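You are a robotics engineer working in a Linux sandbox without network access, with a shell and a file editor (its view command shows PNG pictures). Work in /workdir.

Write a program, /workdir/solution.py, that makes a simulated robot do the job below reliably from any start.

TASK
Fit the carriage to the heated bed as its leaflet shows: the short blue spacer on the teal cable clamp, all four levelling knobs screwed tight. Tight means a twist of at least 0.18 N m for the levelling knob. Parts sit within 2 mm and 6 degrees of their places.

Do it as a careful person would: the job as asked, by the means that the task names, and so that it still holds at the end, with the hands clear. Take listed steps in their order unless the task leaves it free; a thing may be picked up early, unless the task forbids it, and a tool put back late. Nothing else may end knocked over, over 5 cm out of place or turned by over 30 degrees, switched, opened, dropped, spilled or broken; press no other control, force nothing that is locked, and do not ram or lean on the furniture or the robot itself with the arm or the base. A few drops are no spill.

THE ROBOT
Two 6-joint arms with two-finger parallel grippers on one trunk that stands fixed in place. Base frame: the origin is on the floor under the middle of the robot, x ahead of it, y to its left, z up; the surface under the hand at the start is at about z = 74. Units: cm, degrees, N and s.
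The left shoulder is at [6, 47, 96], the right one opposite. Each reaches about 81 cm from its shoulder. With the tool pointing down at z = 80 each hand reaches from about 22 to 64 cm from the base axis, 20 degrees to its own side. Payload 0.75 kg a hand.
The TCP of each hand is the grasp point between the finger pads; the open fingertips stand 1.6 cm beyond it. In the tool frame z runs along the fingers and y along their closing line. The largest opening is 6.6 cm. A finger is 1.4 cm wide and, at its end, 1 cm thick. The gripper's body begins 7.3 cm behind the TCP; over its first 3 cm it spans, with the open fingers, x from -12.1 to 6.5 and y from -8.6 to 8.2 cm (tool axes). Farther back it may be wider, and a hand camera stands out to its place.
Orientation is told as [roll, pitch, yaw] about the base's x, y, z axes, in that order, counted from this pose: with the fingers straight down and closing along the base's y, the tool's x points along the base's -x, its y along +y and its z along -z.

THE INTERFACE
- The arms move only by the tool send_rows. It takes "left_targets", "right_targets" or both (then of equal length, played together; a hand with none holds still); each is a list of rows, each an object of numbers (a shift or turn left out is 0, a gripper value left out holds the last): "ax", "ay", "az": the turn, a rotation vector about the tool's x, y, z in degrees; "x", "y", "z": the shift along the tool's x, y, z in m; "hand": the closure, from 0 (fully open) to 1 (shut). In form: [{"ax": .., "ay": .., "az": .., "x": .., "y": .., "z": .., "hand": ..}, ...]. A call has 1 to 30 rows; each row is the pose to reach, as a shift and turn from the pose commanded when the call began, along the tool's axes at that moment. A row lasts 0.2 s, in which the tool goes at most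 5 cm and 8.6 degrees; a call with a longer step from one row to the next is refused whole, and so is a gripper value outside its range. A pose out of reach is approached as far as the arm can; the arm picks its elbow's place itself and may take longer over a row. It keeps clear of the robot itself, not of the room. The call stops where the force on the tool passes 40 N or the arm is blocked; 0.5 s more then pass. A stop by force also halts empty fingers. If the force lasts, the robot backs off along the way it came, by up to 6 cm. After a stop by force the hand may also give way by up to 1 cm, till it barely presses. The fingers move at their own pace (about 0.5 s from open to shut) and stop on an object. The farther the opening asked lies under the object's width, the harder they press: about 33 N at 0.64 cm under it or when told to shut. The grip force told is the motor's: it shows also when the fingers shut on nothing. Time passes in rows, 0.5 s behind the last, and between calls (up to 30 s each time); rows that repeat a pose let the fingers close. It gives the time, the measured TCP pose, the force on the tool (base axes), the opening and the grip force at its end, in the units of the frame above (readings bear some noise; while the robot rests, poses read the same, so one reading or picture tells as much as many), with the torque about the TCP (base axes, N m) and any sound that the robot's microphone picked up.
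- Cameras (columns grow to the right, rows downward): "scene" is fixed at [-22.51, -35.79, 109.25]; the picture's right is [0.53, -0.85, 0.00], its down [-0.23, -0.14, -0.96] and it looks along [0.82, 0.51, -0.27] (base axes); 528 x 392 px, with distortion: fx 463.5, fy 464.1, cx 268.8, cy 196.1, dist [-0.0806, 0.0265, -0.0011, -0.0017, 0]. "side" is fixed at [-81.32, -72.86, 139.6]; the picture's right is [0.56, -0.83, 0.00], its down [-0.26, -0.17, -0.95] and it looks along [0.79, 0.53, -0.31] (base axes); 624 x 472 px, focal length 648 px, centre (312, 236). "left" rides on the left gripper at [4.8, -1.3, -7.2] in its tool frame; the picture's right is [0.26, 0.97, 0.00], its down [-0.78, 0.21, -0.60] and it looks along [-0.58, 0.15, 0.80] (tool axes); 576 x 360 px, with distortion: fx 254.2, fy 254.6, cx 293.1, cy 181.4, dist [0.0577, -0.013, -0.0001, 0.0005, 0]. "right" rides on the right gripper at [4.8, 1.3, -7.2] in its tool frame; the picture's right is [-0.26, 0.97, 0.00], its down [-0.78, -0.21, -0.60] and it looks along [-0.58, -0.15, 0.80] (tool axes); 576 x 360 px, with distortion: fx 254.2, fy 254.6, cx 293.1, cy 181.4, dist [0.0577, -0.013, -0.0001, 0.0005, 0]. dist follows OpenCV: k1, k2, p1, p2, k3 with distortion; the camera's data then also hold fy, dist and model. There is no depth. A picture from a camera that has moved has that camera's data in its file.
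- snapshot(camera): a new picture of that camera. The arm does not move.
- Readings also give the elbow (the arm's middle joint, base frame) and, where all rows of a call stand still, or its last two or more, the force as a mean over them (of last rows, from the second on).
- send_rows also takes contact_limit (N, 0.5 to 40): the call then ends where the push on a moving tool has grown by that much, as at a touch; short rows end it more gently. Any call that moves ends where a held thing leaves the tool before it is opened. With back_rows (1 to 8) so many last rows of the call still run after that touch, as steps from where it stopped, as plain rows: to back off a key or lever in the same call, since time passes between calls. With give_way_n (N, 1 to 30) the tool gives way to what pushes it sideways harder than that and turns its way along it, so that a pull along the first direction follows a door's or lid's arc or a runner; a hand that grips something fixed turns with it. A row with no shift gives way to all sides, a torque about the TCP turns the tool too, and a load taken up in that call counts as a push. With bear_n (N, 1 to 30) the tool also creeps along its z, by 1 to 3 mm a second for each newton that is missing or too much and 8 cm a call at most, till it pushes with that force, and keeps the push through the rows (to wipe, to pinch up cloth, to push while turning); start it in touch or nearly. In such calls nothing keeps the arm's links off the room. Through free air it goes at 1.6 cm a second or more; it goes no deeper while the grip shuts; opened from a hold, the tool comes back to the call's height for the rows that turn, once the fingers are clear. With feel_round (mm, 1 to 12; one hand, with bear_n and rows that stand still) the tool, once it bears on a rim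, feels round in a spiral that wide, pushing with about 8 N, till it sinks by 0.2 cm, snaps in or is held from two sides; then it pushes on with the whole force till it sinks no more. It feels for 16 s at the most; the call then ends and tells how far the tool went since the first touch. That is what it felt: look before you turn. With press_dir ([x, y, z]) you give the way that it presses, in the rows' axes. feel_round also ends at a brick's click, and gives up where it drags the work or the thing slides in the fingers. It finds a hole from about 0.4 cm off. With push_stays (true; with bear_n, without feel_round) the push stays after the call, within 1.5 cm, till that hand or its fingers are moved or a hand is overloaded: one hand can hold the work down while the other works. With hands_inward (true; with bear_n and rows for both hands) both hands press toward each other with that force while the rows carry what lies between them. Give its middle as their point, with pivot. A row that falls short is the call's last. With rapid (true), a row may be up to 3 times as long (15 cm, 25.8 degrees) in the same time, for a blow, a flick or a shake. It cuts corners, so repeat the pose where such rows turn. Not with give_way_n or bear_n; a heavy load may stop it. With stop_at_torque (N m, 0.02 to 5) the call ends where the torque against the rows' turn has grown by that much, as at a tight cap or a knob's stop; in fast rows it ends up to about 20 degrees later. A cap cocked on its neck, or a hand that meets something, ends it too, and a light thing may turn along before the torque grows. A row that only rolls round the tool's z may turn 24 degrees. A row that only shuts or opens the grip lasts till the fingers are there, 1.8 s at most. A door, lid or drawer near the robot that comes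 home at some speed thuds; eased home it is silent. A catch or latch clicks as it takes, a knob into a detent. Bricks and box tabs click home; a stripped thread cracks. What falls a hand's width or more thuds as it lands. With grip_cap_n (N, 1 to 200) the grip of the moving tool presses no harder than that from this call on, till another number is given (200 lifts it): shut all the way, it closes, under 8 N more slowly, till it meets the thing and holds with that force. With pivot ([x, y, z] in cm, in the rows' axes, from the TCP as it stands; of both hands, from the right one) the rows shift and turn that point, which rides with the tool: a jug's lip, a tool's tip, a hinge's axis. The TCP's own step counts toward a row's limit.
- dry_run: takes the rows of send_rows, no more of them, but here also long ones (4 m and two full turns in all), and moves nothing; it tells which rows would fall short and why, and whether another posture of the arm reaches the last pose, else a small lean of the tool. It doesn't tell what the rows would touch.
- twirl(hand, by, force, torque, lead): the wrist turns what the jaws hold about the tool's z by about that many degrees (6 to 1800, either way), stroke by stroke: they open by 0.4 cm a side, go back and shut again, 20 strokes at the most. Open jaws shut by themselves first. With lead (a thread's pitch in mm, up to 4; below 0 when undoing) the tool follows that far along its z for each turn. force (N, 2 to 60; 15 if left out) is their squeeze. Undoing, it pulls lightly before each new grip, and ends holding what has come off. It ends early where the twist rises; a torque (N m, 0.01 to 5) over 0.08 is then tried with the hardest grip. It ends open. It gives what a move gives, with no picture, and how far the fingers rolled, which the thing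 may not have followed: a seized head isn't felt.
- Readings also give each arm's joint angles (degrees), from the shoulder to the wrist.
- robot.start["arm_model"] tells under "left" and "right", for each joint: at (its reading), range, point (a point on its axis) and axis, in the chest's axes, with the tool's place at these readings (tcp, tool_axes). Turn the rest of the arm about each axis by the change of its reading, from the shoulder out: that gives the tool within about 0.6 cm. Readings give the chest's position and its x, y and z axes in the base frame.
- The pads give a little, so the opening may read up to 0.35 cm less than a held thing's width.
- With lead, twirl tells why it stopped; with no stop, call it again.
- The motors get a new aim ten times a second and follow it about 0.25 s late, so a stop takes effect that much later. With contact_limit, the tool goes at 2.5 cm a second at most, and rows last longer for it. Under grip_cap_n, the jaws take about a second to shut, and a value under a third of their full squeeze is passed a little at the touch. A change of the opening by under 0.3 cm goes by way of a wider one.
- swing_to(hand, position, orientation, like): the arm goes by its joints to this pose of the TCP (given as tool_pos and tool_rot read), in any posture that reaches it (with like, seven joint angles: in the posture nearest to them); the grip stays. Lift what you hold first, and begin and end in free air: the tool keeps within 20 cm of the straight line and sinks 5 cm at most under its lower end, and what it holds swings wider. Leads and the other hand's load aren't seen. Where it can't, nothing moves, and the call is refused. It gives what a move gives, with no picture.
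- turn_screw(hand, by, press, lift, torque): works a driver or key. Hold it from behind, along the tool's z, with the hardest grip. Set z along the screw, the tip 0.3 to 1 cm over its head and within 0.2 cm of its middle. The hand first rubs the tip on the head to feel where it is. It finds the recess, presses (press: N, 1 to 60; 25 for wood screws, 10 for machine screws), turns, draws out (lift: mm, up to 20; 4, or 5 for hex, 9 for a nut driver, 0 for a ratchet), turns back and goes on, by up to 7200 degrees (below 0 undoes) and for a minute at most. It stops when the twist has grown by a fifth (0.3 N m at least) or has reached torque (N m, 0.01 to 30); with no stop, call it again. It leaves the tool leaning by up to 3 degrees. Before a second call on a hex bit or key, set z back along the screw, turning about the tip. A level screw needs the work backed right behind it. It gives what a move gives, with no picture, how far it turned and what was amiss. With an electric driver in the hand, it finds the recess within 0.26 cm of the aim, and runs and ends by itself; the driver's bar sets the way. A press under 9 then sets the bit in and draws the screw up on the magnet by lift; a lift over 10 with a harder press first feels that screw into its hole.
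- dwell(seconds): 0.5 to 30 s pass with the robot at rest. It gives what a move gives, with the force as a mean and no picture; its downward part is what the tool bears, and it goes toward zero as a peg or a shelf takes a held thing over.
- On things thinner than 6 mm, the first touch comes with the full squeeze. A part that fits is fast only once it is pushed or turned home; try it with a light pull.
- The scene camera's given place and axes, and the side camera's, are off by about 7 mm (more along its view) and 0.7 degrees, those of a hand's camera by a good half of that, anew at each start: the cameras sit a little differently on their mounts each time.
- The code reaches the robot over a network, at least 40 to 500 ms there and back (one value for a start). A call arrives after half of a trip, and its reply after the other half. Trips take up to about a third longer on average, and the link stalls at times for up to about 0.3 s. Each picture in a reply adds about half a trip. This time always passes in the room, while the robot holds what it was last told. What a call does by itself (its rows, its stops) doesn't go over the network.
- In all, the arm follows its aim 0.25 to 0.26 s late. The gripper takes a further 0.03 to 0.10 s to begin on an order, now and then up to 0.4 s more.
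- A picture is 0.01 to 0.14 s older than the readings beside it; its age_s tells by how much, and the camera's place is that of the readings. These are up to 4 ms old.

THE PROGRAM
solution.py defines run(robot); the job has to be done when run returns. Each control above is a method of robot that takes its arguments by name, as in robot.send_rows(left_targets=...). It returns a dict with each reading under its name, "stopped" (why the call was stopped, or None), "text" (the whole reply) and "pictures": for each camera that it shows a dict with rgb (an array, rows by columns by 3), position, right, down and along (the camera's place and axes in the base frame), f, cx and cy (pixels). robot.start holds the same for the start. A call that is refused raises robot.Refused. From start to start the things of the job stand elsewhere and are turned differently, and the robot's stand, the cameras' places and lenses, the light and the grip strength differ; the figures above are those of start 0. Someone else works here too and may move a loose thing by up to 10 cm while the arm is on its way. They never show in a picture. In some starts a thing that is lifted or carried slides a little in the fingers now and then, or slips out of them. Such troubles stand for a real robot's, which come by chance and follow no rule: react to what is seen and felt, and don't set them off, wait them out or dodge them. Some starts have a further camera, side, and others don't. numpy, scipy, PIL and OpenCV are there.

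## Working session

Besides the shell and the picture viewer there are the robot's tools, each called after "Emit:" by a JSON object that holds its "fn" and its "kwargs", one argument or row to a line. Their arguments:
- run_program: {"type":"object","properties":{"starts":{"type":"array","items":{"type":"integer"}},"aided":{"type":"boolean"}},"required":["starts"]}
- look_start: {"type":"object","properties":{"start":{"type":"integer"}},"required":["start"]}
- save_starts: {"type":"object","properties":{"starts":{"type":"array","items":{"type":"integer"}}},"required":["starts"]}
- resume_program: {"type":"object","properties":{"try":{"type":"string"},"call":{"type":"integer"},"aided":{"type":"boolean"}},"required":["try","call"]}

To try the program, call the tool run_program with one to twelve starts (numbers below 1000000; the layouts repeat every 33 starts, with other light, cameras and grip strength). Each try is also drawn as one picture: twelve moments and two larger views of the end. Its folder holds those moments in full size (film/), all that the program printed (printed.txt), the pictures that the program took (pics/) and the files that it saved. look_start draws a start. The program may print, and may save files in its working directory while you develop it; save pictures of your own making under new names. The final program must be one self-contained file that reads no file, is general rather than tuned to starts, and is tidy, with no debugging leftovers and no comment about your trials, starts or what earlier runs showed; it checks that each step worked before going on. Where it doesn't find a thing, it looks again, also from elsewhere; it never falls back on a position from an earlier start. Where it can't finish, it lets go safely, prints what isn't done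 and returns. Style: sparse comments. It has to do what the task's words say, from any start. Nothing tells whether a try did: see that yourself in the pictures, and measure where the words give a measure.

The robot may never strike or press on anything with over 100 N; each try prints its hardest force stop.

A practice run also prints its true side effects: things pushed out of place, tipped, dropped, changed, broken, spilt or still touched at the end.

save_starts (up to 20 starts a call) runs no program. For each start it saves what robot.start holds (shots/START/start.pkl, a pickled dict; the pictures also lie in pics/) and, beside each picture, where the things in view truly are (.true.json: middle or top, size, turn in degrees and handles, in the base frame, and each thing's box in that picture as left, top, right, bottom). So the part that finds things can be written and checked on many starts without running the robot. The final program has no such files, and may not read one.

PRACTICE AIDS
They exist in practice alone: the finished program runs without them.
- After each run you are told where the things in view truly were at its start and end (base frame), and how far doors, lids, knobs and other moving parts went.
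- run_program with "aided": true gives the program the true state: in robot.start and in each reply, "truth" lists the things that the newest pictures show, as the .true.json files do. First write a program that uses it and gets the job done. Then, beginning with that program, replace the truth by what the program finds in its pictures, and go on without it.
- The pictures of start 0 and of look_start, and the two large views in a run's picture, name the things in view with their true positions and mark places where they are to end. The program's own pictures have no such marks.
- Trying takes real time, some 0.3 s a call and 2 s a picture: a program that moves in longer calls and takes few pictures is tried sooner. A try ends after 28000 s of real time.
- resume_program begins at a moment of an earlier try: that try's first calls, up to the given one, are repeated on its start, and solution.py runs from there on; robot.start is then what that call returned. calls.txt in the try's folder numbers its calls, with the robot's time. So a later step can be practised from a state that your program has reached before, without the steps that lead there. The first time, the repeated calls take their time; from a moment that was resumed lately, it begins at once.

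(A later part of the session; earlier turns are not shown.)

```bash
cd /workdir; ls runs | tail -15; ls runs/052* | head -30; cat src/g_job.py
```

```text
050_start3028
051_start3021
051_start5017
051_start5026
051_start5044
052_start3028
052_start5015
052_start5017
052_start5026
052_start5027
052_start5044
052_start5054
052_start5063
052_start5083
052_start5116
runs/052_start3028:
calls.txt
cp_0049.pkl
cp_0078.pkl
cp_0107.pkl
cp_0139.pkl
cp_0184.pkl
cp_0228.pkl
cp_0358.pkl
cp_0463.pkl
cp_0593.pkl
film
film.png
fits.pkl
log.pkl
notes.txt
pics
printed.txt
solution.py

runs/052_start5015:
calls.txt
cp_0049.pkl
cp_0075.pkl
cp_0102.pkl
cp_0128.pkl
cp_0157.pkl
cp_0186.pkl
cp_0296.pkl
cp_0400.pkl


# ---------------------------------------------------------------- looking

STAGE = np.array([-4.9, 0, 0])
HOVER = 0.45
TABLE_MIDDLE = np.array([44, 3, PLATE_HEIGHT])
OVERVIEWS = ((50, 10, 21), (0, 10, 20), (-50, 10, 21), (0, 18, 26), (-90, 12, 24), (90, 12, 24))
PICK_REACH, WORK_REACH = 59.6, 58.8
ON_SCREWS = pose((DECK + BLOCK[2]) * UP)
LOOKOUTS = [(-9, 27), (4, 30), (16, 26), (14, 6), (-11, 7), (-11, -7), (14, -8), (3, -26)]
MORE_LOOKOUTS = [(26, 26), (-4, 38), (12, 38), (-14, 20), (0, 15), (0, 0), (0, -15), (-8, -32), (14, -32)]


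def of(kind, things):
    return [thing for thing in things if thing.kind is kind]


class Bench:
    """What is known of the things on the table, and the moves that keep clear of them."""

    def __init__(self, robot):
        self.rig = Rig(robot)
        self.home = None
        self.loose, self.fitted = [], []  # in the base frame; in the bed's frame
        self.mirages = []  # places where a likely patch proved to be no part
        self.surveyed = False
        self.mishaps = 0  # since the last step that worked
        self.held = None  # in the working tool's frame
        self.origin = None  # the held thing as it lay, and the tool's pose on it
        self.pending = None  # a part that may have reached its seat
        self.working = self.rig.right

    def blocks(self, but=None):
        parts = [b for t in self.loose if t is not but for b in t.kind.blocks(t.pose)]
        parts += [b for t in self.fitted if t is not but for b in t.kind.blocks(self.rig.bed @ t.pose)]
        depth = carry(inverse(self.home), but.place)[0] if but in self.loose else 0
        return furniture(self.home, depth) + bed_blocks(self.rig.bed) + parts

    def park(self, arm):
        place = np.array([32, np.copysign(34, arm.chain.shoulder[1]), 99])
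        goal = upright(place, heading(TABLE_MIDDLE - place))
        if self.home is None:
            arm.move(goal, step=4, rest=0)
        else:
            self.travel(arm, goal, rest=0)

    def use(self, arm):
        if self.working is not arm:
            self.park(self.working)
        self.working = arm

    def travel(self, arm, goal, gap=None, rest=2):
        """Goes up, across and down, at the lowest height that is clear."""
        points = gripper_points(arm.gap if gap is None else max(gap, arm.gap))
        if self.held:
            points = np.concatenate([points] + [carry(self.held.pose, hull) for hull in self.held.kind.hulls])
        blocks, ways = self.blocks(), []
        for height in self.rig.bed[2, 3] + np.array([7.5, 10, 13, 17, 23]):
            vias = [arm.raised(T, max(0, height - T[2, 3])) for T in (arm.tool, goal)]
            try:
                start = arm.route(vias[:1], 2)[-1]
                poses = np.array([arm.chain.forward(q) for q in arm.path(start, vias[1], 1.5)])
            except Trouble:
                continue
            ways.append((min(clearance(poses, points, blocks).min(), 2.5), -height, vias))
            if ways[-1][0] == 2.5:
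                break
        if not ways:
            raise Trouble(f"the {arm.side} arm has no way there")
        vias = max(ways, key=lambda way: way[:2])[2]
        if max(w[0] for w in ways) < 2.5: note("travel room", float(max(w[0] for w in ways)), vias[0][2, 3], vias[1][2, 3])  #D
        arm.move(*vias, goal, step=2.5 if self.held else 3.5, gap=gap, rest=rest)

    def snap(self, arm, search=False):
        """A picture, which also brings the held thing and the rig up to date."""
        view = arm.snap()
        if self.held:
            self.refit_held(view)
        self.rig.model = ASSEMBLED if of(CARRIAGE, self.fitted) else BARE
        clear = self.masked(view)
        view.on_bed = self.rig.refine(clear) or search and self.rig.locate(clear)
        view.camera = clear.camera
        return view

    def masked(self, view):
        """A picture without the held thing and the round parts that are fitted."""
        view = copy.copy(view)
        if self.held:
            view.hide(view.arm.hand @ self.held.pose, self.held.kind.hulls)
        for thing in self.fitted:
            if thing.kind is not CARRIAGE:
                view.hide(inverse(view.camera) @ self.rig.bed @ thing.pose, thing.kind.hulls)
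        return view

    def sight(self, arm):
        """Whether the bed is seen from here; tries again in case the arm was still settling."""
        if self.snap(arm).on_bed:
            return True
        note("sight first", self.rig.fit.hits, self.rig.fit.strays, self.rig.fit.count)  #D
        arm.rest()
        return self.snap(arm).on_bed

    def refit_held(self, view):
        kind, best = self.held.kind, None
        for x, z, lean in ((0, 0, 0), (0, 0.5, 0), (0.5, 0.3, 0), (-0.5, 0.3, 0), (0, 0.2, 20), (0, 0.2, -20)):
            guess = pose(self.held.place * (1, 0, 1) + (x, 0, z), turn((0, 1, 0), lean) @ self.held.pose[:3, :3])
            fit = kind.fit(view, view.arm.hand, guess, kind.PLAY)
            best = fit if best is None or fit.share > best.share else best
            if best.share > 0.78:
                break
        self.held.fit = best  #D
        if not view.arm.holds(kind) or best.share < 0.35:
            note("held lost", view.gap, best.hits, best.share)  #D
            raise Trouble(f"the {kind.name} isn't in the hand")
        self.held.pose = kind.squared(best.pose)

    def look(self, arm, target, aside, back, height, search=False):
        self.use(arm)
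        aside += (0, 0, 30, -30)[self.mishaps % 4]  # other light and other things in the way
        goal = arm.viewpoint(target, aside, back, height)
        while clearance(goal[None], gripper_points(FULL_GAP), self.blocks())[0] < 1.5 and height < 25:
            height += 1.5
            goal = arm.viewpoint(target, aside, back, height)
        self.travel(arm, goal, gap=FULL_GAP)
        view = self.snap(arm, search)
        self.notice(view)
        return view

    def nearer(self, point):
        return min(self.rig.arms, key=lambda arm: norm(point - arm.chain.shoulder))

    def find_bed(self, arm):
        self.use(arm)
        for aside, back, height in ((0, 9, 14),) + OVERVIEWS:
            self.travel(arm, arm.viewpoint(self.rig.bed[:3, 3], aside, back, height))
            if self.snap(arm, search=True).on_bed:
                return
        raise Trouble("the heated bed was lost from sight")

    def first_views(self, arm):
        """Pictures from high over the table, till they show the fingers and the bed."""
        arm.move(arm.viewpoint(TABLE_MIDDLE + (0, np.copysign(30, arm.chain.shoulder[1]), 0), 0, 10, 20), gap=FULL_GAP)
        views, adjusted = [arm.snap()], False
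        for aside, back, height in OVERVIEWS:
            arm.move(arm.viewpoint(TABLE_MIDDLE, aside, back, height), gap=FULL_GAP)
            views.append(arm.snap())
            adjusted = adjusted or len(views) > 3 and self.rig.adjust_camera(arm, views)
            if adjusted and any(self.rig.locate(view) for view in views):
                return views
        raise Trouble("the heated bed wasn't found")

    def calibrate(self):
        views, rig = [], self.rig
        for arm in rig.arms:
            arm.reset()
        for arm in rig.arms:
            self.use(arm)
            views += self.first_views(arm)
            self.home = rig.bed
            for aside, back, height in ((-60, 9, 12), (0, 8, 10), (60, 9, 12)):
                views.append(self.look(arm, rig.bed[:3, 3], aside, back, height))
                note("cal", arm.side, views[-1].on_bed, rig.fit.hits, rig.fit.share)  #D
        if rig.relearn(views) < 7:
            raise Trouble("the bed wasn't seen well enough to work from")
        self.home, self.loose = rig.bed, []
        for view in views:
            view.camera = view.arm.camera(view.q)
            self.notice(view)
        note("calibrated", rig.bed, rig.left.errors, rig.right.errors, truth("heated bed", rig.bed[:3, 3]))  #D

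    def plausible(self, kind, point):
        x, y, _ = carry(inverse(self.home), point)
        on_bed = carry(inverse(self.rig.bed), point)
        taken = [t.place for t in of(kind, self.fitted)] + [np.zeros(3)] * (kind is TALL)
        return (-18 < x < (33 if y > 19 else 22.5) and abs(y) < 46
                and all(norm((on_bed - place)[:2]) > 1.2 + kind.radius * any(place) for place in taken)
                and all(norm(point - place) > 1.5 for place in self.mirages))

    def resting(self, view, uv):
        """Where parts seen at these pixels would lie: on the fitted carriage, or else on the board."""
        low, high = (view.on_level(uv, self.rig.bed[2, 3] + z) for z in (0.2, DECK + KNOB.height / 2))
        on_deck = carriage_cover(1.0)(carry(inverse(self.rig.bed), high)[:, :2]) & bool(of(CARRIAGE, self.fitted))
        return np.where(on_deck[:, None], high, low)

    def notice(self, view):
        """Brings the list of loose round parts into line with a picture."""
        view, eye = self.masked(view), view.camera[:3, 3]

        def agree(spot, thing):
            ray = unit(spot - eye)
            level_miss = (spot + ray * (thing.place[2] - spot[2]) / ray[2] - thing.place)[:2]
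            return norm(level_miss) < 1.2 + 0.4 * thing.kind.radius + 0.02 * norm(spot - eye)

        for kind in (k for k in (TALL, SHORT, KNOB) if len(of(k, self.fitted)) < COUNTS[k]):
            spots = [p for p in kind.spots(view, lambda uv: self.resting(view, uv)) if norm(p - eye) < 48]
            for thing in of(kind, self.loose):
                in_view = view.sees(view.pixels(carry(thing.pose, kind.hulls[0] * 1.5))).all()
                if in_view and norm(thing.place - eye) < thing.range + 6 and not any(agree(p, thing) for p in spots):
                    self.loose.remove(thing)
            for spot in spots:
                near = [t for t in of(kind, self.loose) if agree(spot, t)]
                whole = view.sees(view.pixels(spot + kind.hulls[0])).all()
                if not near and self.plausible(kind, spot):
                    near = [Thing(kind, pose(spot))]
                    self.loose += near
                for thing in near[:1]:
                    if norm(spot - eye) + 15 * (not whole) < thing.range:
                        thing.pose, thing.range = pose(spot), norm(spot - eye) + 15 * (not whole)

    def notice_stuck(self, kind, views):
        """Lists a spacer that two pictures show stuck on a screw's tip, as the next to be picked."""
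        for tip in carry(self.rig.bed, SCREWS + (SCREW_TOP + 0.3) * UP) if kind in (TALL, SHORT) else []:
            spots = [p for view in views for p in kind.spots(self.masked(view), lambda uv: view.on_level(uv, tip[2]))]
            near = [p for p in spots if norm(p - tip) < 1.2]
            if len(near) > 1:
                note("STUCK", np.array(near) - tip)  #D
                stuck = Thing(kind, pose(np.mean(near, 0)))
                stuck.range, stuck.tries = 0, -1
                self.loose = [t for t in self.loose if t.kind is not kind or norm(t.place - tip) > 8] + [stuck]

    def notice_carriage(self, view):
        around = view.on_level([view.centre * (1, 0.7)], self.home[2, 3] + 1.2)[0]
        fits = [CARRIAGE.fit(view, inverse(view.camera), shifted(guess, BLOCK[2] * UP), spread([1, 1, 0.6], 5))
                for guess in CARRIAGE.guesses(view, around)]
        fit = max(fits, key=lambda f: f.hits * f.share)
        note("carriage?", fit.pose, fit.hits, fit.share, truth("carriage", fit.pose[:3, 3]))  #D
        if fit.hits > 50 and fit.share > 0.62:
            self.loose = [t for t in self.loose if t.kind is not CARRIAGE] + [Thing(CARRIAGE, fit.pose)]

    def missing(self, kind):
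        return COUNTS[kind] - len(of(kind, self.loose + self.fitted))

    def survey(self, lookouts, wanted=None):
        """Looks over the table; with `wanted`, only till such a part is found."""
        targets = carry(self.home, [(x, y, 0) for x, y in lookouts])
        for target in sorted(targets, key=lambda p: self.nearer(p) is not self.working):
            view = self.look(self.nearer(target), target, 0, 10, 17)
            if self.missing(CARRIAGE) > 0 and (wanted is CARRIAGE or target[1] < self.home[1, 3] - 20):
                self.notice_carriage(view)
            if of(wanted, self.loose):
                break
        self.surveyed = True
        for t in self.loose: note("  loose", t.kind.name, t.place - self.home[:3, 3], t.range)  #D

    def inspect(self, arm, thing):
        """Finds out from two close pictures how a thing lies."""
        kind = thing.kind
        back, height = (7, 11) if kind is CARRIAGE else (5.5, 6.5)
        views = [self.masked(self.look(arm, thing.place, aside, back, height)) for aside in (45, -45)]
        if thing not in self.loose:
            self.notice_stuck(kind, views)
            raise Trouble(f"the {kind.name} is no longer there")
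        if kind is CARRIAGE:
            guesses = [thing.pose]
        else:
            guesses = [pose(sighted(kind, views, thing.place), R) for R in kind.postures()]
        results = []
        for guess in guesses:
            first = kind.fit(views[0], inverse(views[0].camera), guess, spread(0.3, [10, 10, 3]))
            second = kind.fit(views[1], inverse(views[1].camera), first.pose, first.doubt + spread(0.15, 2))
            results.append(((first.share + second.share) / 2, second))
        share, fit = max(results, key=lambda result: result[0])
        note("inspect", kind.name, fit.pose, np.array([r[0] for r in results]), truth(kind.name, thing.place))  #D
        if share < 0.5:
            self.loose.remove(thing)
            self.mirages.append(thing.place)
            raise Trouble(f"what looked like a {kind.name} isn't one")
        thing.pose, thing.range = kind.settled(fit.pose), 0


def sighted(kind, views, place):
    """Where the lines of sight to a part's patches meet."""
    weight, pull = 0.02 * np.eye(3), 0.02 * place
    for view in views:
        for spot in sorted(kind.spots(view, lambda uv: view.on_level(uv, place[2])), key=lambda p: norm(p - place))[:1]:
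            if norm(spot - place) < 2.5:
                ray = unit(spot - view.camera[:3, 3])
                across = np.eye(3) - np.outer(ray, ray)
                weight, pull = weight + across, pull + across @ spot
    return np.linalg.solve(weight, pull)
```

```bash
cd /workdir; for d in runs/052_*; do echo == $d; grep -n -B4 "^.*confirm.*spacer" $d/notes.txt | grep -E "offset|confirm" | cut -c1-150 | awk '/confirm/{print p2; print p1; print $0; next}{p2=p1;p1=$0}' ; done | cut -c1-125 | head -150
```

```text
== runs/052_start3028
41-  71  132    offset [-0.02 -0.03 -2.06] 0.04  held [0.34 0.03 1.16] 6.21 21 0.78 bed 73 0.94 F [ 4.1 -4.1  1.5] TRUE [35.6
42-  73  134    offset [-0.03  0.   -2.19] 0.03  held [0.28 0.03 1.27] 8.45 21 0.78 bed 74 0.95 F [ 3.1 -3.5  0.5] TRUE [35.6
44:  78  139 confirm True tall spacer [-0.06 -0.07  0.23] 0.22 58 0.83 TRUE [35.5, 7.7, 76.2] y51 t0 TRUE [41.9, 0.5, 76.5] y
56- 101  183    offset [-0.07 -0.08 -0.74] 0.10  held [0.24 0.   1.08] 16.25 18 0.86 bed 124 0.93 F [ 2.6 -2.5  2.9] TRUE [35
57- 103  186    offset [-0.08 -0.   -1.72] 0.08  held [0.24 0.01 1.05] 18.30 18 0.82 bed 113 0.91 F [-0.4  2.   3.1] TRUE [35
58: 107  190 confirm True tall spacer [-0.05  0.09  0.13] 0.76 55 0.79 TRUE [35.5, -6.7, 76.2] y-132 t0 TRUE [41.9, 0.5, 76.5
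71- 133  243    offset [ 0.01 -0.03 -0.65] 0.03  held [0.39 0.   1.37] 33.32 21 1.00 bed 69 0.97 F [-8.1  7.8  3. ] TRUE [47.
72- 135  245    offset [ 0.01 -0.09 -1.33] 0.09  held [ 0.39 -0.    1.36] 33.33 21 1.00 bed 71 0.96 F [ 2.8 -1.8  2.7] TRUE [
73: 139  249 confirm True tall spacer [ 0.04 -0.04  0.09] 0.86 49 0.70 TRUE [47.5, -6.8, 76.2] y49 t0 TRUE [41.9, 0.5, 76.5] 
92- 178  339    offset [ 0.15  0.02 -1.12] 0.15  held [0.19 0.05 1.87] 11.35 25 0.78 bed 107 0.93 F [ 2.4 -0.7  3.7] TRUE [47
94- 180  341    offset [-0.1  -0.02 -1.31] 0.10  held [0.31 0.01 1.53] 13.24 16 0.50 bed 97 0.89 F [ 2.9 -2.9  3. ] TRUE [47.
95: 184  345 confirm True short spacer [-0.05  0.02  0.13] 0.43 40 0.65 TRUE [47.5, 7.6, 76.5] y-8 t0 TRUE [41.9, 0.4, 76.5] 
== runs/052_start5015
41-  69  129    offset [-0.06 -0.   -0.79] 0.06  held [0.41 0.01 1.03] -1.50 22 0.85 bed 121 0.96 F [ 2.4 -0.9  2.9] TRUE [35
42-  71  131    offset [-0.06  0.   -1.61] 0.06  held [0.41 0.02 1.03] -1.20 21 0.81 bed 108 0.96 F [ 0.6 -0.7  2.7] TRUE [35
43:  75  135 confirm True tall spacer [-0.06 -0.06  0.18] 0.40 59 0.84 TRUE [35.5, 7.7, 76.2] y7 t0 TRUE [41.9, 0.5, 76.5] y-
53-  96  178    offset [-0.06 -0.04 -0.73] 0.07  held [0.23 0.02 1.22] 16.23 18 1.00 bed 154 0.90 F [ 1.4 -2.6  3.6] TRUE [35
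54-  98  181    offset [-0.03 -0.03 -1.6 ] 0.04  held [0.23 0.02 1.2 ] 16.84 14 0.82 bed 124 0.90 F [ 2.  -2.4  3.2] TRUE [35
55: 102  185 confirm True tall spacer [-0.07  0.06  0.12] 1.17 58 0.83 TRUE [35.5, -6.7, 76.2] y100 t0 TRUE [41.9, 0.5, 76.5]
66- 122  222    offset [-0.04  0.01 -0.75] 0.04  held [0.47 0.   1.22] 33.35 19 1.00 bed 72 0.97 F [ 0.3 -2.3  3. ] TRUE [47.
67- 124  225    offset [-0.05 -0.   -1.61] 0.05  held [0.47 0.01 1.22] 33.56 19 1.00 bed 75 0.96 F [-3.3  4.5  4.4] TRUE [47.
68: 128  229 confirm True tall spacer [-0.02 -0.    0.07] 1.28 56 0.80 TRUE [47.4, -6.7, 76.2] y175 t0 TRUE [41.9, 0.5, 76.5]
79- 151  278    offset [ 0.16  0.03 -0.55] 0.16  held [0.13 0.08 2.01] 13.57 29 0.88 bed 142 0.97 F [-0.3  1.9  4.5] TRUE [47
80- 153  281    offset [ 0.01  0.02 -1.49] 0.02  held [0.19 0.02 1.88] 29.50 17 0.55 bed 130 0.98 F [ 3.  -0.7  4.2] TRUE [47
81: 157  285 confirm True short spacer [-0.02  0.01 -0.  ] 1.04 45 0.73 TRUE [47.5, 7.7, 76.5] y103 t0 TRUE [41.9, 0.5, 76.5]
== runs/052_start5017
48-  92  176    offset [-0.03 -0.09 -0.78] 0.09  held [ 0.39 -0.    0.93] -2.37 25 0.78 bed 90 0.94 F [ 1.2 -2.   2.6] TRUE [
49-  94  179    offset [-0.   -0.12 -1.24] 0.12  held [ 0.36 -0.02  0.97] -2.19 28 0.85 bed 82 0.94 F [-0.4  0.4  7.1] TRUE [
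50:  98  183 confirm True tall spacer [-0.06 -0.08  0.2 ] 0.08 59 0.84 TRUE [35.5, 7.7, 76.2] y106 t180 TRUE [41.9, 0.5, 76.5
66- 132  258    offset [-0.07 -0.07 -2.9 ] 0.10  held [ 0.35 -0.01  1.25] 40.03 14 0.64 bed 63 0.89 F [-3.2 -2.7 -0.2] TRUE [
67- 134  260    offset [-0.09 -0.04 -2.79] 0.10  held [0.4 0.  1.1] 34.90 19 0.90 bed 65 0.90 F [-2.2 -3.5 -0.5] TRUE [47.5, 
69: 139  264 confirm True tall spacer [-0.    0.    0.13] 0.46 47 0.67 TRUE [47.5, -6.7, 76.2] y169 t0 TRUE [41.9, 0.5, 76.5]
83- 163  315    offset [-0.11  0.03 -2.84] 0.11  held [0.3  0.   1.09] 38.12 17 0.85 bed 60 0.94 F [3.4 7.6 2.9] TRUE [35.5, 
84- 165  317    offset [-0.09 -0.02 -2.84] 0.09  held [0.31 0.01 1.07] 33.72 18 0.90 bed 60 0.94 F [3.3 6.7 2.3] TRUE [35.5, 
86: 170  322 confirm True tall spacer [-0.05 -0.05  0.04] 0.97 52 0.74 TRUE [35.5, -6.8, 76.2] y157 t0 TRUE [41.9, 0.5, 76.5]
96- 193  374    offset [-0.15  0.01 -0.68] 0.15  held [0.38 0.   1.3 ] 21.70 27 0.79 bed 130 0.98 F [ 3.5 -2.   2.4] TRUE [47
97- 195  377    offset [-0.01  0.05 -1.52] 0.05  held [0.42 0.   1.27] 4.51 18 0.56 bed 112 0.97 F [-3.7  3.5  3.6] TRUE [47.
98: 199  381 confirm True short spacer [-0.04  0.01  0.06] 0.67 43 0.69 TRUE [47.5, 7.7, 76.5] y-156 t0 TRUE [41.9, 0.5, 76.5
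== runs/052_start5026
38-  68  118    offset [-0.07  0.03 -0.85] 0.08  held [0.43 0.   0.89] -1.02 13 0.87 bed 77 0.95 F [ 2.4 -3.1  3.1] TRUE [35.
39-  70  120    offset [-0.12  0.04 -1.52] 0.12  held [ 0.45 -0.    0.92] -1.30 11 0.73 bed 75 0.97 F [ 0.6 -1.1  3.5] TRUE [
40:  74  124 confirm True tall spacer [-0.03 -0.    0.14] 0.35 54 0.77 TRUE [35.5, 3.3, 76.2] y-131 t0 TRUE [41.9, 10.5, 76.5
50-  95  173    offset [-0.06 -0.02 -0.83] 0.06  held [0.46 0.   0.83] -0.05 13 0.87 bed 120 0.97 F [-1.2  0.2  3.1] TRUE [35
51-  97  175    offset [-0.1   0.04 -1.9 ] 0.11  held [0.37 0.03 1.03] 0.73 12 0.80 bed 111 0.97 F [0.6 0.4 4. ] TRUE [35.5, 
52: 101  179 confirm True tall spacer [ 0.05 -0.14  0.31] 0.51 56 0.80 TRUE [35.5, 17.7, 76.2] y-15 t0 TRUE [41.9, 10.5, 76.5
71- 144  265    offset [-0.05  0.05 -0.94] 0.07  held [0.29 0.01 0.99] 21.81 12 0.80 bed 79 0.93 F [-0.7  1.2  4.1] TRUE [47.
72- 146  267    offset [-0.03  0.05 -1.5 ] 0.06  held [0.31 0.   0.96] 21.97 12 0.80 bed 78 0.92 F [ 2.8 -0.4  3.2] TRUE [47.
73: 150  271 confirm True tall spacer [ 0.03 -0.08  0.08] 0.20 53 0.76 TRUE [47.5, 3.3, 76.2] y-94 t180 TRUE [41.9, 10.5, 76.
83- 170  313    offset [ 0.03  0.02 -1.04] 0.03  held [0.35 0.   1.41] -3.62 17 0.77 bed 104 0.95 F [ 2.1 -0.6  3. ] TRUE [47
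84- 172  315    offset [ 0.06  0.07 -1.8 ] 0.09  held [0.3  0.04 1.54] -3.46 14 0.67 bed 101 0.97 F [ 2.1 -0.7  3.9] TRUE [47
85: 176  319 confirm True short spacer [-0.01  0.02  0.08] 0.72 42 0.68 TRUE [47.5, 17.7, 76.5] y-87 t0 TRUE [41.9, 10.5, 76.
== runs/052_start5027
43-  72  146    offset [-0.   -0.09 -0.8 ] 0.09  held [0.6  0.   0.93] -1.87 28 0.80 bed 83 0.98 F [ 2.4 -3.2  2.9] TRUE [40.
44-  74  148    offset [-0.12  0.1  -2.49] 0.16  held [0.31 0.03 1.4 ] 9.41 27 0.71 bed 55 0.83 F [0.2 0.1 3. ] TRUE [40.5, 7
46:  78  153 confirm True tall spacer [-0.01 -0.11  0.25] 0.18 58 0.83 TRUE [40.5, 7.7, 76.2] y-29 t0 TRUE [46.9, 0.5, 76.5] 
58-  99  203    offset [-0.01 -0.04 -0.64] 0.04  held [0.31 0.02 1.24] 25.35 35 0.92 bed 175 0.89 F [-0.1  1.5  4. ] TRUE [40
59- 101  206    offset [-0.03 -0.01 -1.65] 0.03  held [0.31 0.02 1.23] 28.35 32 0.82 bed 142 0.90 F [ 0.6 -1.2  4. ] TRUE [40
60: 105  211 confirm True tall spacer [-0.04 -0.01  0.04] 1.08 56 0.80 TRUE [40.5, -6.7, 76.2] y126 t0 TRUE [46.9, 0.5, 76.5]
73- 126  257    offset [-0.11 -0.   -2.74] 0.11  held [ 0.38 -0.    1.08] 35.66 19 0.79 bed 82 0.90 F [3.9 5.8 4.4] TRUE [52.
75- 128  259    offset [-0.04 -0.01 -2.77] 0.04  held [ 0.37 -0.    1.11] 32.37 21 0.88 bed 78 0.86 F [4.  5.1 2.4] TRUE [52.
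77: 133  265 confirm True tall spacer [ 0.03 -0.    0.1 ] 0.78 53 0.76 TRUE [52.5, -6.6, 76.2] y-54 t0 TRUE [46.9, 0.5, 76.5]
87- 154  316    offset [ 0.07 -0.03 -0.91] 0.08  held [0.24 0.01 1.47] 20.75 30 0.86 bed 164 0.99 F [-1.5  1.8  4.2] TRUE [52
88- 156  319    offset [ 0.02 -0.01 -1.08] 0.03  held [0.28 0.01 1.38] 22.81 27 0.77 bed 161 0.98 F [-2.1  1.4  7.5] TRUE [52
89: 160  324 confirm True short spacer [-0.07  0.04  0.09] 0.29 44 0.71 TRUE [52.5, 7.7, 76.5] y-178 t0 TRUE [46.9, 0.5, 76.5
== runs/052_start5044
40-  71  129    offset [-0.08  0.   -0.72] 0.08  held [0.4  0.01 1.02] -1.68 26 0.79 bed 129 0.98 F [ 1.6 -2.8  3.1] TRUE [35
41-  73  132    offset [-0.07 -0.02 -1.71] 0.08  held [ 0.39 -0.01  1.03] -1.73 23 0.72 bed 112 0.98 F [ 0.6 -1.4  3.3] TRUE 
42:  77  136 confirm True tall spacer [-0.05 -0.09  0.22] 0.48 59 0.84 TRUE [35.5, 7.7, 76.2] y-6 t0 TRUE [41.9, 0.5, 76.5] y
53-  98  180    offset [-0.1  -0.03 -0.86] 0.10  held [0.3  0.01 1.26] 22.23 30 0.83 bed 98 0.94 F [-2.5  2.1  3.8] TRUE [35.
54- 100  182    offset [-0.12 -0.11 -1.54] 0.16  held [0.31 0.   1.25] 20.97 30 0.83 bed 94 0.91 F [-0.6  0.5  4.1] TRUE [35.
55: 104  186 confirm True tall spacer [0.   0.05 0.11] 0.76 55 0.79 TRUE [35.5, -6.6, 76.2] y172 t0 TRUE [41.9, 0.5, 76.5] y-
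67- 130  241    offset [-0.01  0.02 -0.71] 0.02  held [0.32 0.01 1.25] 32.40 22 1.00 bed 82 0.95 F [-1.5  2.6  3. ] TRUE [47.
68- 132  243    offset [ 0.02  0.01 -1.59] 0.02  held [0.32 0.01 1.26] 32.96 22 1.00 bed 85 0.92 F [-2.4  3.6  4.1] TRUE [47.
69: 136  247 confirm True tall spacer [-0.02  0.03  0.09] 1.23 56 0.80 TRUE [47.4, -6.6, 76.2] y-128 t0 TRUE [41.9, 0.5, 76.5
80- 158  294    offset [-0.01 -0.04 -0.69] 0.04  held [0.29 0.   1.49] 17.09 30 0.83 bed 124 0.97 F [ 0.4 -1.4  5.1] TRUE [47
81- 160  297    offset [ 0.03 -0.04 -0.87] 0.05  held [0.29 0.01 1.49] 17.50 32 0.89 bed 125 0.96 F [-3.9  3.7 12.7] TRUE [47
82: 164  301 confirm True short spacer [-0.04 -0.02  0.06] 0.34 41 0.66 TRUE [47.4, 7.7, 76.5] y-53 t0 TRUE [41.9, 0.6, 76.5]
== runs/052_start5054
40-  73  135    offset [-0.05  0.   -2.93] 0.05  held [0.39 0.02 0.9 ] -0.11 15 0.48 bed 71 0.97 F [-1.   2.   2.6] TRUE [35.
41-  75  137    offset [-0.05  0.09 -3.1 ] 0.10  held [0.3  0.04 1.07] 0.25 14 0.45 bed 71 0.97 F [-1.   2.  -0.1] TRUE [35.5
43:  80  142 confirm True tall spacer [-0.04 -0.15  0.28] 0.65 57 0.81 TRUE [35.5, 12.6, 76.2] y11 t0 TRUE [41.9, 5.5, 76.5] 
61- 117  236    offset [-0.11 -0.07 -0.93] 0.13  held [0.28 0.02 1.04] 8.19 22 0.73 bed 73 0.87 F [-6.2  7.9  3.8] TRUE [35.5
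62- 119  238    offset [-0.14 -0.21 -1.84] 0.25  held [0.17 0.04 1.27] 8.64 22 0.73 bed 71 0.88 F [-0.3 -0.4  4.2] TRUE [35.5
63: 123  242 confirm True tall spacer [-0.02  0.04  0.14] 0.85 54 0.77 TRUE [35.5, -1.8, 76.2] y12 t0 TRUE [41.9, 5.4, 76.5] 
86- 182  353    offset [ 0.02 -0.   -0.72] 0.02  held [ 0.39 -0.    0.98] 18.52 12 0.80 bed 153 0.93 F [1.6 1.8 4.5] TRUE [47
87- 184  356    offset [-0.04 -0.08 -1.93] 0.09  held [0.39 0.   1.  ] 18.38 13 0.87 bed 119 0.92 F [1.3 0.3 3.5] TRUE [47.5,
88: 188  360 confirm True tall spacer [-0.09 -0.1   0.12] 0.76 50 0.71 TRUE [47.5, -1.8, 76.2] y-112 t0 TRUE [41.9, 5.4, 76.5
98- 210  407    offset [ 0.04 -0.   -0.42] 0.04  held [0.44 0.03 1.4 ] -1.39 30 0.86 bed 106 0.95 F [-1.   1.7 10.8] TRUE [47
99- 212  410    offset [-0.12 -0.   -2.02] 0.12  held [0.53 0.02 1.22] -1.51 16 0.46 bed 95 0.94 F [ 2.  -2.   2.8] TRUE [47.
100: 216  414 confirm True short spacer [-0.09 -0.02  0.16] 0.57 44 0.71 TRUE [47.5, 12.6, 76.5] y113 t0 TRUE [41.9, 5.4, 76.
== runs/052_start5063
39-  79  144    offset [-0.05 -0.02 -0.9 ] 0.05  held [0.45 0.   0.85] -2.38 22 0.85 bed 104 0.99 F [ 1.9 -2.   3.2] TRUE [40
40-  81  147    offset [-0.04 -0.03 -1.52] 0.05  held [ 0.45 -0.    0.86] -2.75 25 0.96 bed 99 0.98 F [ 1.3 -2.   3.3] TRUE [
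41:  85  151 confirm True tall spacer [-0.06 -0.12  0.19] 0.71 61 0.87 TRUE [40.5, 12.7, 76.2] y129 t0 TRUE [46.9, 5.5, 76.5]
52- 106  194    offset [-0.07 -0.04 -0.73] 0.07  held [0.3  0.01 1.08] 16.53 21 0.84 bed 138 0.94 F [-2.   3.   4.1] TRUE [40
53- 108  196    offset [-0.06 -0.02 -1.67] 0.06  held [0.26 0.03 1.12] 21.20 21 0.84 bed 126 0.93 F [ 0.7 -0.2  2.5] TRUE [40
54: 112  201 confirm True tall spacer [-0.05  0.07  0.09] 1.15 57 0.81 TRUE [40.5, -1.6, 76.2] y-34 t0 TRUE [46.9, 5.5, 76.5]
65- 134  247    offset [ 0.01  0.02 -0.95] 0.02  held [0.54 0.01 1.24] 35.63 22 1.00 bed 72 0.90 F [ 1.2 -0.2  2.9] TRUE [52.
66- 136  250    offset [ 0.03 -0.03 -1.55] 0.05  held [0.53 0.01 1.26] 34.99 22 1.00 bed 73 0.88 F [ 0.3 -1.2  3.1] TRUE [52.
67: 140  254 confirm True tall spacer [ 0.04 -0.04  0.05] 0.87 53 0.76 TRUE [52.5, -1.7, 76.2] y167 t0 TRUE [46.9, 5.5, 76.5]
79- 161  296    offset [ 0.03 -0.02 -0.47] 0.04  held [0.16 0.08 1.9 ] 14.39 25 0.78 bed 144 0.97 F [-1.4  1.2  9.6] TRUE [52
80- 163  299    offset [ 0.33 -0.09 -0.58] 0.34  held [0.14 0.08 1.94] 14.65 27 0.84 bed 144 0.97 F [-2.2  4.6 15.8] TRUE [52
81: 167  303 confirm True short spacer [0. 0. 0.] 0.00 0 0.00 TRUE [53.2, 8.9, 76.1] y48 t90 TRUE [46.9, 5.5, 76.5] y-90 t0
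79- 161  296    offset [ 0.03 -0.02 -0.47] 0.04  held [0.16 0.08 1.9 ] 14.39 25 0.78 bed 144 0.97 F [-1.4  1.2  9.6] TRUE [52
80- 163  299    offset [ 0.33 -0.09 -0.58] 0.34  held [0.14 0.08 1.94] 14.65 27 0.84 bed 144 0.97 F [-2.2  4.6 15.8] TRUE [52
83: 169  306 confirm True short spacer [0. 0. 0.] 0.00 0 0.00 TRUE [53.2, 8.9, 76.1] y48 t90 TRUE [46.9, 5.5, 76.5] y-90 t0
79- 161  296    offset [ 0.03 -0.02 -0.47] 0.04  held [0.16 0.08 1.9 ] 14.39 25 0.78 bed 144 0.97 F [-1.4  1.2  9.6] TRUE [52
80- 163  299    offset [ 0.33 -0.09 -0.58] 0.34  held [0.14 0.08 1.94] 14.65 27 0.84 bed 144 0.97 F [-2.2  4.6 15.8] TRUE [52
84: 171  310 confirm True short spacer [0. 0. 0.] 0.00 0 0.00 TRUE [53.2, 8.9, 76.1] y48 t90 TRUE [46.9, 5.5, 76.5] y-90 t0
79- 161  296    offset [ 0.03 -0.02 -0.47] 0.04  held [0.16 0.08 1.9 ] 14.39 25 0.78 bed 144 0.97 F [-1.4  1.2  9.6] TRUE [52
80- 163  299    offset [ 0.33 -0.09 -0.58] 0.34  held [0.14 0.08 1.94] 14.65 27 0.84 bed 144 0.97 F [-2.2  4.6 15.8] TRUE [52
85: 174  317 confirm True short spacer [0. 0. 0.] 0.00 0 0.00 TRUE [53.2, 8.9, 76.1] y48 t90 TRUE [46.9, 5.5, 76.5] y-90 t0
103- 220  407    offset [-0.09 -0.01 -0.77] 0.09  held [ 0.42 -0.    1.35] 13.18 27 0.87 bed 149 0.97 F [ 2.5 -1.   3. ] TRUE
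104- 222  410    offset [-0.13 -0.04 -1.87] 0.14  held [0.35 0.   1.56] 29.12 18 0.53 bed 134 0.98 F [1.8 0.2 2.8] TRUE [52.5
105: 226  414 confirm True short spacer [-0.02  0.   -0.03] 0.80 42 0.68 TRUE [52.5, 12.7, 76.5] y-145 t0 TRUE [46.9, 5.5, 76
== runs/052_start5083
51-  94  203    offset [-0.02 -0.01 -0.94] 0.02  held [ 0.31 -0.02  0.99] -1.58 23 0.85 bed 70 0.97 F [ 1.8 -1.1  2.8] TRUE [
52-  96  206    offset [-0.06  0.01 -1.6 ] 0.06  held [ 0.3  -0.02  1.01] -1.68 22 0.81 bed 60 0.94 F [0.6 0.1 3.9] TRUE [35.
53: 100  212 confirm True tall spacer [-0.04 -0.06  0.13] 0.66 60 0.86 TRUE [35.5, 7.7, 76.2] y75 t180 TRUE [41.9, 0.5, 76.5]
66- 123  271    offset [-0.03 -0.06 -2.97] 0.06  held [ 0.44 -0.02  1.4 ] 40.76 18 0.82 bed 75 0.89 F [-1.7 -2.3  2.5] TRUE [
68- 125  273    offset [-0.04 -0.04 -2.86] 0.06  held [ 0.49 -0.01  1.25] 35.59 19 0.86 bed 76 0.89 F [-1.3 -1.5  0.1] TRUE [
70: 130  279 confirm True tall spacer [-0.04  0.04  0.1 ] 1.14 53 0.76 TRUE [47.5, -6.6, 76.2] y167 t0 TRUE [41.9, 0.5, 76.5]
83- 153  333    offset [-0.04 -0.21 -2.95] 0.21  held [ 0.24 -0.02  1.29] 25.33 22 0.81 bed 93 0.95 F [4.4 6.9 1.8] TRUE [35.
84- 155  335    offset [-0.06 -0.13 -2.87] 0.15  held [ 0.29 -0.01  1.18] 24.67 20 0.74 bed 90 0.93 F [4.3 7.4 0.9] TRUE [35.
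86: 160  341 confirm True tall spacer [-0.08 -0.02  0.05] 0.82 53 0.76 TRUE [35.5, -6.7, 76.2] y159 t0 TRUE [41.9, 0.6, 76.5]
99- 185  404    offset [-0.   -0.04 -1.51] 0.04  held [ 0.45 -0.    1.2 ] -2.68 17 0.55 bed 97 0.97 F [ 2.2 -3.  -0.8] TRUE [
100- 187  406    offset [-0.05 -0.03 -1.45] 0.06  held [ 0.49 -0.    1.14] -2.51 19 0.61 bed 97 0.97 F [-3.   2.6 -1.4] TRUE 
102: 192  412 confirm True short spacer [-0.03  0.03  0.05] 1.04 42 0.68 TRUE [47.5, 7.8, 76.5] y-170 t0 TRUE [41.9, 0.5, 76.
== runs/052_start5116
47-  94  180    offset [-0.    0.08 -1.09] 0.08  held [0.05 0.03 1.29] 0.96 23 0.79 bed 113 0.98 F [ 1.2 -1.4  2.8] TRUE [35.
48-  96  182    offset [-0.03  0.05 -1.53] 0.06  held [0.09 0.03 1.22] 0.61 23 0.79 bed 98 0.94 F [ 1.3 -0.1  2.8] TRUE [35.5
49: 100  186 confirm True tall spacer [-0.06 -0.08  0.17] 0.10 57 0.81 TRUE [35.5, 7.7, 76.2] y115 t180 TRUE [41.9, 0.5, 76.5
65- 126  245    offset [-0.02  0.05 -2.86] 0.05  held [ 0.57 -0.01  1.39] 38.85 19 0.79 bed 71 0.88 F [-3.3 -3.2  3.5] TRUE [
66- 128  247    offset [ 0.03  0.03 -2.83] 0.05  held [ 0.58 -0.    1.34] 33.98 20 0.87 bed 71 0.89 F [-1.1 -1.5 -0.5] TRUE [
69: 133  252 confirm True tall spacer [0.01 0.03 0.08] 1.12 51 0.73 TRUE [47.5, -6.6, 76.2] y167 t0 TRUE [41.9, 0.5, 76.5] y-
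81- 154  299    offset [-0.03 -0.07 -2.86] 0.07  held [ 0.32 -0.01  1.12] 23.83 20 0.71 bed 93 0.98 F [2.4 5.3 1.3] TRUE [35.
82- 156  301    offset [-0.01 -0.13 -2.93] 0.13  held [ 0.27 -0.02  1.22] 25.00 22 0.76 bed 93 0.98 F [2.5 5.9 1.8] TRUE [35.
84: 161  305 confirm True tall spacer [-0.02  0.01  0.04] 0.79 52 0.74 TRUE [35.6, -6.6, 76.2] y157 t0 TRUE [42.0, 0.5, 76.5]
100- 188  369    offset [ 0.01 -0.01 -0.83] 0.02  held [ 0.28 -0.    1.4 ] 17.15 25 0.78 bed 97 0.82 F [-2.7  3.4  0.8] TRUE 
102- 190  371    offset [ 0.02 -0.01 -0.83] 0.03  held [0.28 0.   1.4 ] 17.91 26 0.81 bed 99 0.85 F [-3.8  3.4  4.5] TRUE [47
104: 195  376 confirm True short spacer [-0.04 -0.02  0.05] 0.44 37 0.60 TRUE [47.6, 7.7, 76.5] y-151 t0 TRUE [42.0, 0.5, 76.
```

```bash
cd /workdir; for d in runs/052_*; do echo == $d; grep -E "CHECK|confirm.*carriage" $d/notes.txt | cut -c1-140; done
```

```text
== runs/052_start3028
  49   84 CHECKPOINT tall spacer
  78  139 CHECKPOINT tall spacer
 107  190 CHECKPOINT tall spacer
 139  249 CHECKPOINT short spacer
 184  345 CHECKPOINT carriage
 228  442 confirm True carriage [0.02 0.01 0.08] 0.15 187 0.97 TRUE [41.6, 0.4, 78.2] y90 t0 TRUE [41.9, 0.4, 76.5] y-90 t0
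 228  442 CHECKPOINT levelling knob
 358  735 CHECKPOINT levelling knob
 463  964 CHECKPOINT levelling knob
 593 1252 CHECKPOINT levelling knob
 725 1538 confirm True carriage [ 0.12 -0.02  0.04] 0.16 156 0.92 TRUE [42.6, 0.0, 78.2] y89 t0 TRUE [42.9, 0.0, 76.5] y-90 t0
 725 1538 CHECK 3 True
 725 1538 confirm True carriage [ 0.12 -0.02  0.04] 0.16 156 0.92 TRUE [42.6, 0.0, 78.2] y89 t0 TRUE [42.9, 0.0, 76.5] y-90 t0
== runs/052_start5015
  49   85 CHECKPOINT tall spacer
  75  135 CHECKPOINT tall spacer
 102  185 CHECKPOINT tall spacer
 128  229 CHECKPOINT short spacer
 157  285 CHECKPOINT carriage
 186  344 confirm True carriage [0.   0.   0.03] 0.28 176 0.96 TRUE [41.5, 0.6, 78.2] y-90 t0 TRUE [42.0, 0.6, 76.5] y-90 t0
 186  344 CHECKPOINT levelling knob
 296  585 CHECKPOINT levelling knob
 400  824 CHECKPOINT levelling knob
 515 1069 CHECKPOINT levelling knob
 655 1375 confirm True carriage [ 0.02 -0.03  0.01] 0.19 157 0.96 TRUE [41.4, -0.7, 78.2] y-89 t0 TRUE [41.8, -0.7, 76.5] y-89 t0
 655 1375 CHECK 3 True
 655 1375 confirm True carriage [ 0.02 -0.03  0.01] 0.19 157 0.96 TRUE [41.4, -0.7, 78.2] y-89 t0 TRUE [41.8, -0.7, 76.5] y-89 t0
== runs/052_start5017
  49   84 CHECKPOINT tall spacer
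  98  183 CHECKPOINT tall spacer
 110  207 CHECKPOINT tall spacer
 139  264 CHECKPOINT tall spacer
 170  322 CHECKPOINT short spacer
 199  381 CHECKPOINT carriage
 228  441 confirm True carriage [ 0.01 -0.    0.06] 0.58 171 0.92 TRUE [41.5, 0.4, 78.2] y-90 t0 TRUE [41.9, 0.5, 76.5] y-90 t0
 228  441 CHECKPOINT levelling knob
 356  728 CHECKPOINT levelling knob
 461  954 CHECKPOINT levelling knob
 588 1240 CHECKPOINT levelling knob
 728 1534 confirm True carriage [ 0.12 -0.15  0.07] 0.27 93 0.66 TRUE [42.4, 0.2, 78.2] y-88 t0 TRUE [42.8, 0.3, 76.5] y-88 t0
 728 1534 CHECK 3 False
 728 1534 confirm True carriage [ 0.12 -0.15  0.07] 0.27 93 0.66 TRUE [42.4, 0.2, 78.2] y-88 t0 TRUE [42.8, 0.3, 76.5] y-88 t0
 731 1543 confirm True carriage [-0.05 -0.13  0.08] 0.74 141 0.82 TRUE [42.4, 0.2, 78.2] y-88 t0 TRUE [42.8, 0.3, 76.5] y-88 t0
 731 1543 CHECK 2 True
 731 1543 confirm True carriage [-0.05 -0.13  0.08] 0.74 141 0.82 TRUE [42.4, 0.2, 78.2] y-88 t0 TRUE [42.8, 0.3, 76.5] y-88 t0
== runs/052_start5026
  49   80 CHECKPOINT tall spacer
  74  124 CHECKPOINT tall spacer
 101  179 CHECKPOINT tall spacer
 150  271 CHECKPOINT short spacer
 176  319 CHECKPOINT carriage
 213  394 confirm True carriage [ 0.03 -0.03  0.04] 0.35 194 0.96 TRUE [41.4, 10.5, 78.2] y90 t0 TRUE [41.9, 10.5, 76.5] y-90 t0
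 213  394 CHECKPOINT levelling knob
 320  649 CHECKPOINT levelling knob
 438  905 CHECKPOINT levelling knob
 546 1139 CHECKPOINT levelling knob
 670 1403 confirm True carriage [ 0.02 -0.13  0.13] 0.70 88 0.84 TRUE [39.2, 11.9, 78.2] y90 t0 TRUE [39.6, 11.9, 76.5] y-90 t0
 670 1403 CHECK 4 True
 670 1403 confirm True carriage [ 0.02 -0.13  0.13] 0.70 88 0.84 TRUE [39.2, 11.9, 78.2] y90 t0 TRUE [39.6, 11.9, 76.5] y-90 t0
== runs/052_start5027
  49   93 CHECKPOINT tall spacer
  78  153 CHECKPOINT tall spacer
 105  211 CHECKPOINT tall spacer
 133  265 CHECKPOINT short spacer
 160  324 CHECKPOINT carriage
 195  393 confirm True carriage [-0.   -0.02  0.02] 0.25 133 0.82 TRUE [46.4, 0.4, 78.2] y90 t0 TRUE [46.9, 0.4, 76.5] y-90 t0
 195  393 CHECKPOINT levelling knob
 310  670 CHECKPOINT levelling knob
 439  985 CHECKPOINT levelling knob
 579 1311 CHECKPOINT levelling knob
 729 1663 confirm True carriage [-0.01 -0.01 -0.01] 0.30 110 0.79 TRUE [46.7, 0.6, 78.2] y91 t0 TRUE [47.1, 0.6, 76.5] y-89 t0
 729 1663 CHECK 3 True
 729 1663 confirm True carriage [-0.01 -0.01 -0.01] 0.30 110 0.79 TRUE [46.7, 0.6, 78.2] y91 t0 TRUE [47.1, 0.6, 76.5] y-89 t0
== runs/052_start5044
  49   84 CHECKPOINT tall spacer
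  77  136 CHECKPOINT tall spacer
 104  186 CHECKPOINT tall spacer
 136  247 CHECKPOINT short spacer
 164  301 CHECKPOINT carriage
 190  355 confirm True carriage [ 0.01 -0.02  0.04] 0.39 165 0.93 TRUE [41.5, 0.5, 78.2] y-90 t0 TRUE [41.9, 0.6, 76.5] y-90 t0
 190  355 CHECKPOINT levelling knob
 303  600 CHECKPOINT levelling knob
 407  826 CHECKPOINT levelling knob
 540 1124 CHECKPOINT levelling knob
 678 1413 confirm True carriage [ 0.15 -0.1   0.09] 0.16 141 0.99 TRUE [42.4, 0.0, 78.2] y-89 t0 TRUE [42.7, 0.1, 76.5] y-89 t0
 678 1413 CHECK 3 True
 678 1413 confirm True carriage [ 0.15 -0.1   0.09] 0.16 141 0.99 TRUE [42.4, 0.0, 78.2] y-89 t0 TRUE [42.7, 0.1, 76.5] y-89 t0
== runs/052_start5054
  49   81 CHECKPOINT tall spacer
  80  142 CHECKPOINT tall spacer
 123  242 CHECKPOINT tall spacer
 134  264 CHECKPOINT tall spacer
 145  286 CHECKPOINT tall spacer
 188  360 CHECKPOINT short spacer
 216  414 CHECKPOINT carriage
 243  465 confirm True carriage [ 0.03 -0.    0.08] 0.25 177 0.87 TRUE [41.5, 5.5, 78.2] y-90 t0 TRUE [41.9, 5.4, 76.5] y-90 t0
 243  465 CHECKPOINT levelling knob
 356  722 CHECKPOINT levelling knob
 462  970 CHECKPOINT levelling knob
 590 1253 CHECKPOINT levelling knob
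 754 1614 confirm True carriage [-0.04  0.01 -0.04] 0.78 82 0.58 TRUE [41.6, 5.2, 78.2] y-93 t0 TRUE [42.1, 5.2, 76.5] y-92 t0
 754 1614 CHECK 3 False
 754 1614 confirm True carriage [-0.04  0.01 -0.04] 0.78 82 0.58 TRUE [41.6, 5.2, 78.2] y-93 t0 TRUE [42.1, 5.2, 76.5] y-92 t0
 756 1620 confirm True carriage [-0.06  0.05  0.04] 0.43 104 0.58 TRUE [41.6, 5.2, 78.2] y-93 t0 TRUE [42.1, 5.2, 76.5] y-92 t0
 756 1620 CHECK 2 False
 756 1620 confirm True carriage [-0.06  0.05  0.04] 0.43 104 0.58 TRUE [41.6, 5.2, 78.2] y-93 t0 TRUE [42.1, 5.2, 76.5] y-92 t0
 758 1624 confirm True carriage [ 0.26 -0.03 -0.07] 1.72 69 0.33 TRUE [41.6, 5.2, 78.2] y-93 t0 TRUE [42.1, 5.2, 76.5] y-92 t0
 758 1624 CHECK 4 False
 758 1624 confirm True carriage [ 0.26 -0.03 -0.07] 1.72 69 0.33 TRUE [41.6, 5.2, 78.2] y-93 t0 TRUE [42.1, 5.2, 76.5] y-92 t0
 761 1632 confirm True carriage [0.23 0.15 0.56] 6.60 41 0.27 TRUE [41.6, 5.2, 78.2] y-93 t0 TRUE [42.1, 5.2, 76.5] y-92 t0
 761 1632 CHECK 4 False
 761 1632 confirm True carriage [0.23 0.15 0.56] 6.60 41 0.27 TRUE [41.6, 5.2, 78.2] y-93 t0 TRUE [42.1, 5.2, 76.5] y-92 t0
== runs/052_start5063
  49   84 CHECKPOINT tall spacer
  59  103 CHECKPOINT tall spacer
  85  151 CHECKPOINT tall spacer
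 112  201 CHECKPOINT tall spacer
 140  254 CHECKPOINT short spacer
 179  324 CHECKPOINT short spacer
 226  414 CHECKPOINT carriage
 251  464 confirm True carriage [ 0.04 -0.05  0.07] 0.40 206 0.94 TRUE [46.5, 5.4, 78.2] y90 t0 TRUE [46.9, 5.4, 76.5] y-90 t0
 251  464 CHECKPOINT levelling knob
 356  715 CHECKPOINT levelling knob
 471  965 CHECKPOINT levelling knob
 576 1199 CHECKPOINT levelling knob
 738 1560 confirm True carriage [-0.06  0.03  0.01] 0.14 87 0.65 TRUE [46.2, 5.4, 78.2] y88 t0 TRUE [46.6, 5.3, 76.5] y-92 t0
 738 1560 CHECK 3 False
 738 1560 confirm True carriage [-0.06  0.03  0.01] 0.14 87 0.65 TRUE [46.2, 5.4, 78.2] y88 t0 TRUE [46.6, 5.3, 76.5] y-92 t0
 740 1565 confirm True carriage [-0.01  0.   -0.01] 0.50 159 0.88 TRUE [46.2, 5.4, 78.2] y88 t0 TRUE [46.6, 5.3, 76.5] y-92 t0
 740 1565 CHECK 3 True
 740 1565 confirm True carriage [-0.01  0.   -0.01] 0.50 159 0.88 TRUE [46.2, 5.4, 78.2] y88 t0 TRUE [46.6, 5.3, 76.5] y-92 t0
== runs/052_start5083
  49   95 CHECKPOINT tall spacer
 100  212 CHECKPOINT tall spacer
 130  279 CHECKPOINT tall spacer
 160  341 CHECKPOINT short spacer
 192  412 CHECKPOINT carriage
 222  481 confirm True carriage [ 0.02 -0.01  0.06] 0.44 182 0.88 TRUE [41.6, 0.5, 78.2] y-90 t0 TRUE [41.9, 0.5, 76.5] y-90 t0
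 222  481 CHECKPOINT levelling knob
 351  804 CHECKPOINT levelling knob
 456 1061 CHECKPOINT levelling knob
 582 1366 CHECKPOINT levelling knob
 713 1673 confirm True carriage [ 0.02 -0.05 -0.02] 0.54 102 0.80 TRUE [42.3, 0.0, 78.2] y-90 t0 TRUE [42.7, 0.1, 76.5] y-90 t0
 713 1673 CHECK 3 True
 713 1673 confirm True carriage [ 0.02 -0.05 -0.02] 0.54 102 0.80 TRUE [42.3, 0.0, 78.2] y-90 t0 TRUE [42.7, 0.1, 76.5] y-90 t0
== runs/052_start5116
  49   84 CHECKPOINT tall spacer
 100  186 CHECKPOINT tall spacer
 133  252 CHECKPOINT tall spacer
 161  305 CHECKPOINT short spacer
 195  376 CHECKPOINT carriage
 221  431 confirm True carriage [ 0.02 -0.01  0.07] 0.30 169 0.90 TRUE [41.6, 0.5, 78.2] y-90 t0 TRUE [42.0, 0.5, 76.5] y-90 t0
 221  431 CHECKPOINT levelling knob
 348  718 CHECKPOINT levelling knob
 452  944 CHECKPOINT levelling knob
 581 1237 CHECKPOINT levelling knob
 724 1529 confirm True carriage [ 0.08 -0.07  0.03] 0.44 98 0.79 TRUE [42.3, 0.2, 78.2] y-90 t0 TRUE [42.7, 0.3, 76.5] y-89 t0
 724 1529 CHECK 3 True
 724 1529 confirm True carriage [ 0.08 -0.07  0.03] 0.44 98 0.79 TRUE [42.3, 0.2, 78.2] y-90 t0 TRUE [42.7, 0.3, 76.5] y-89 t0
```

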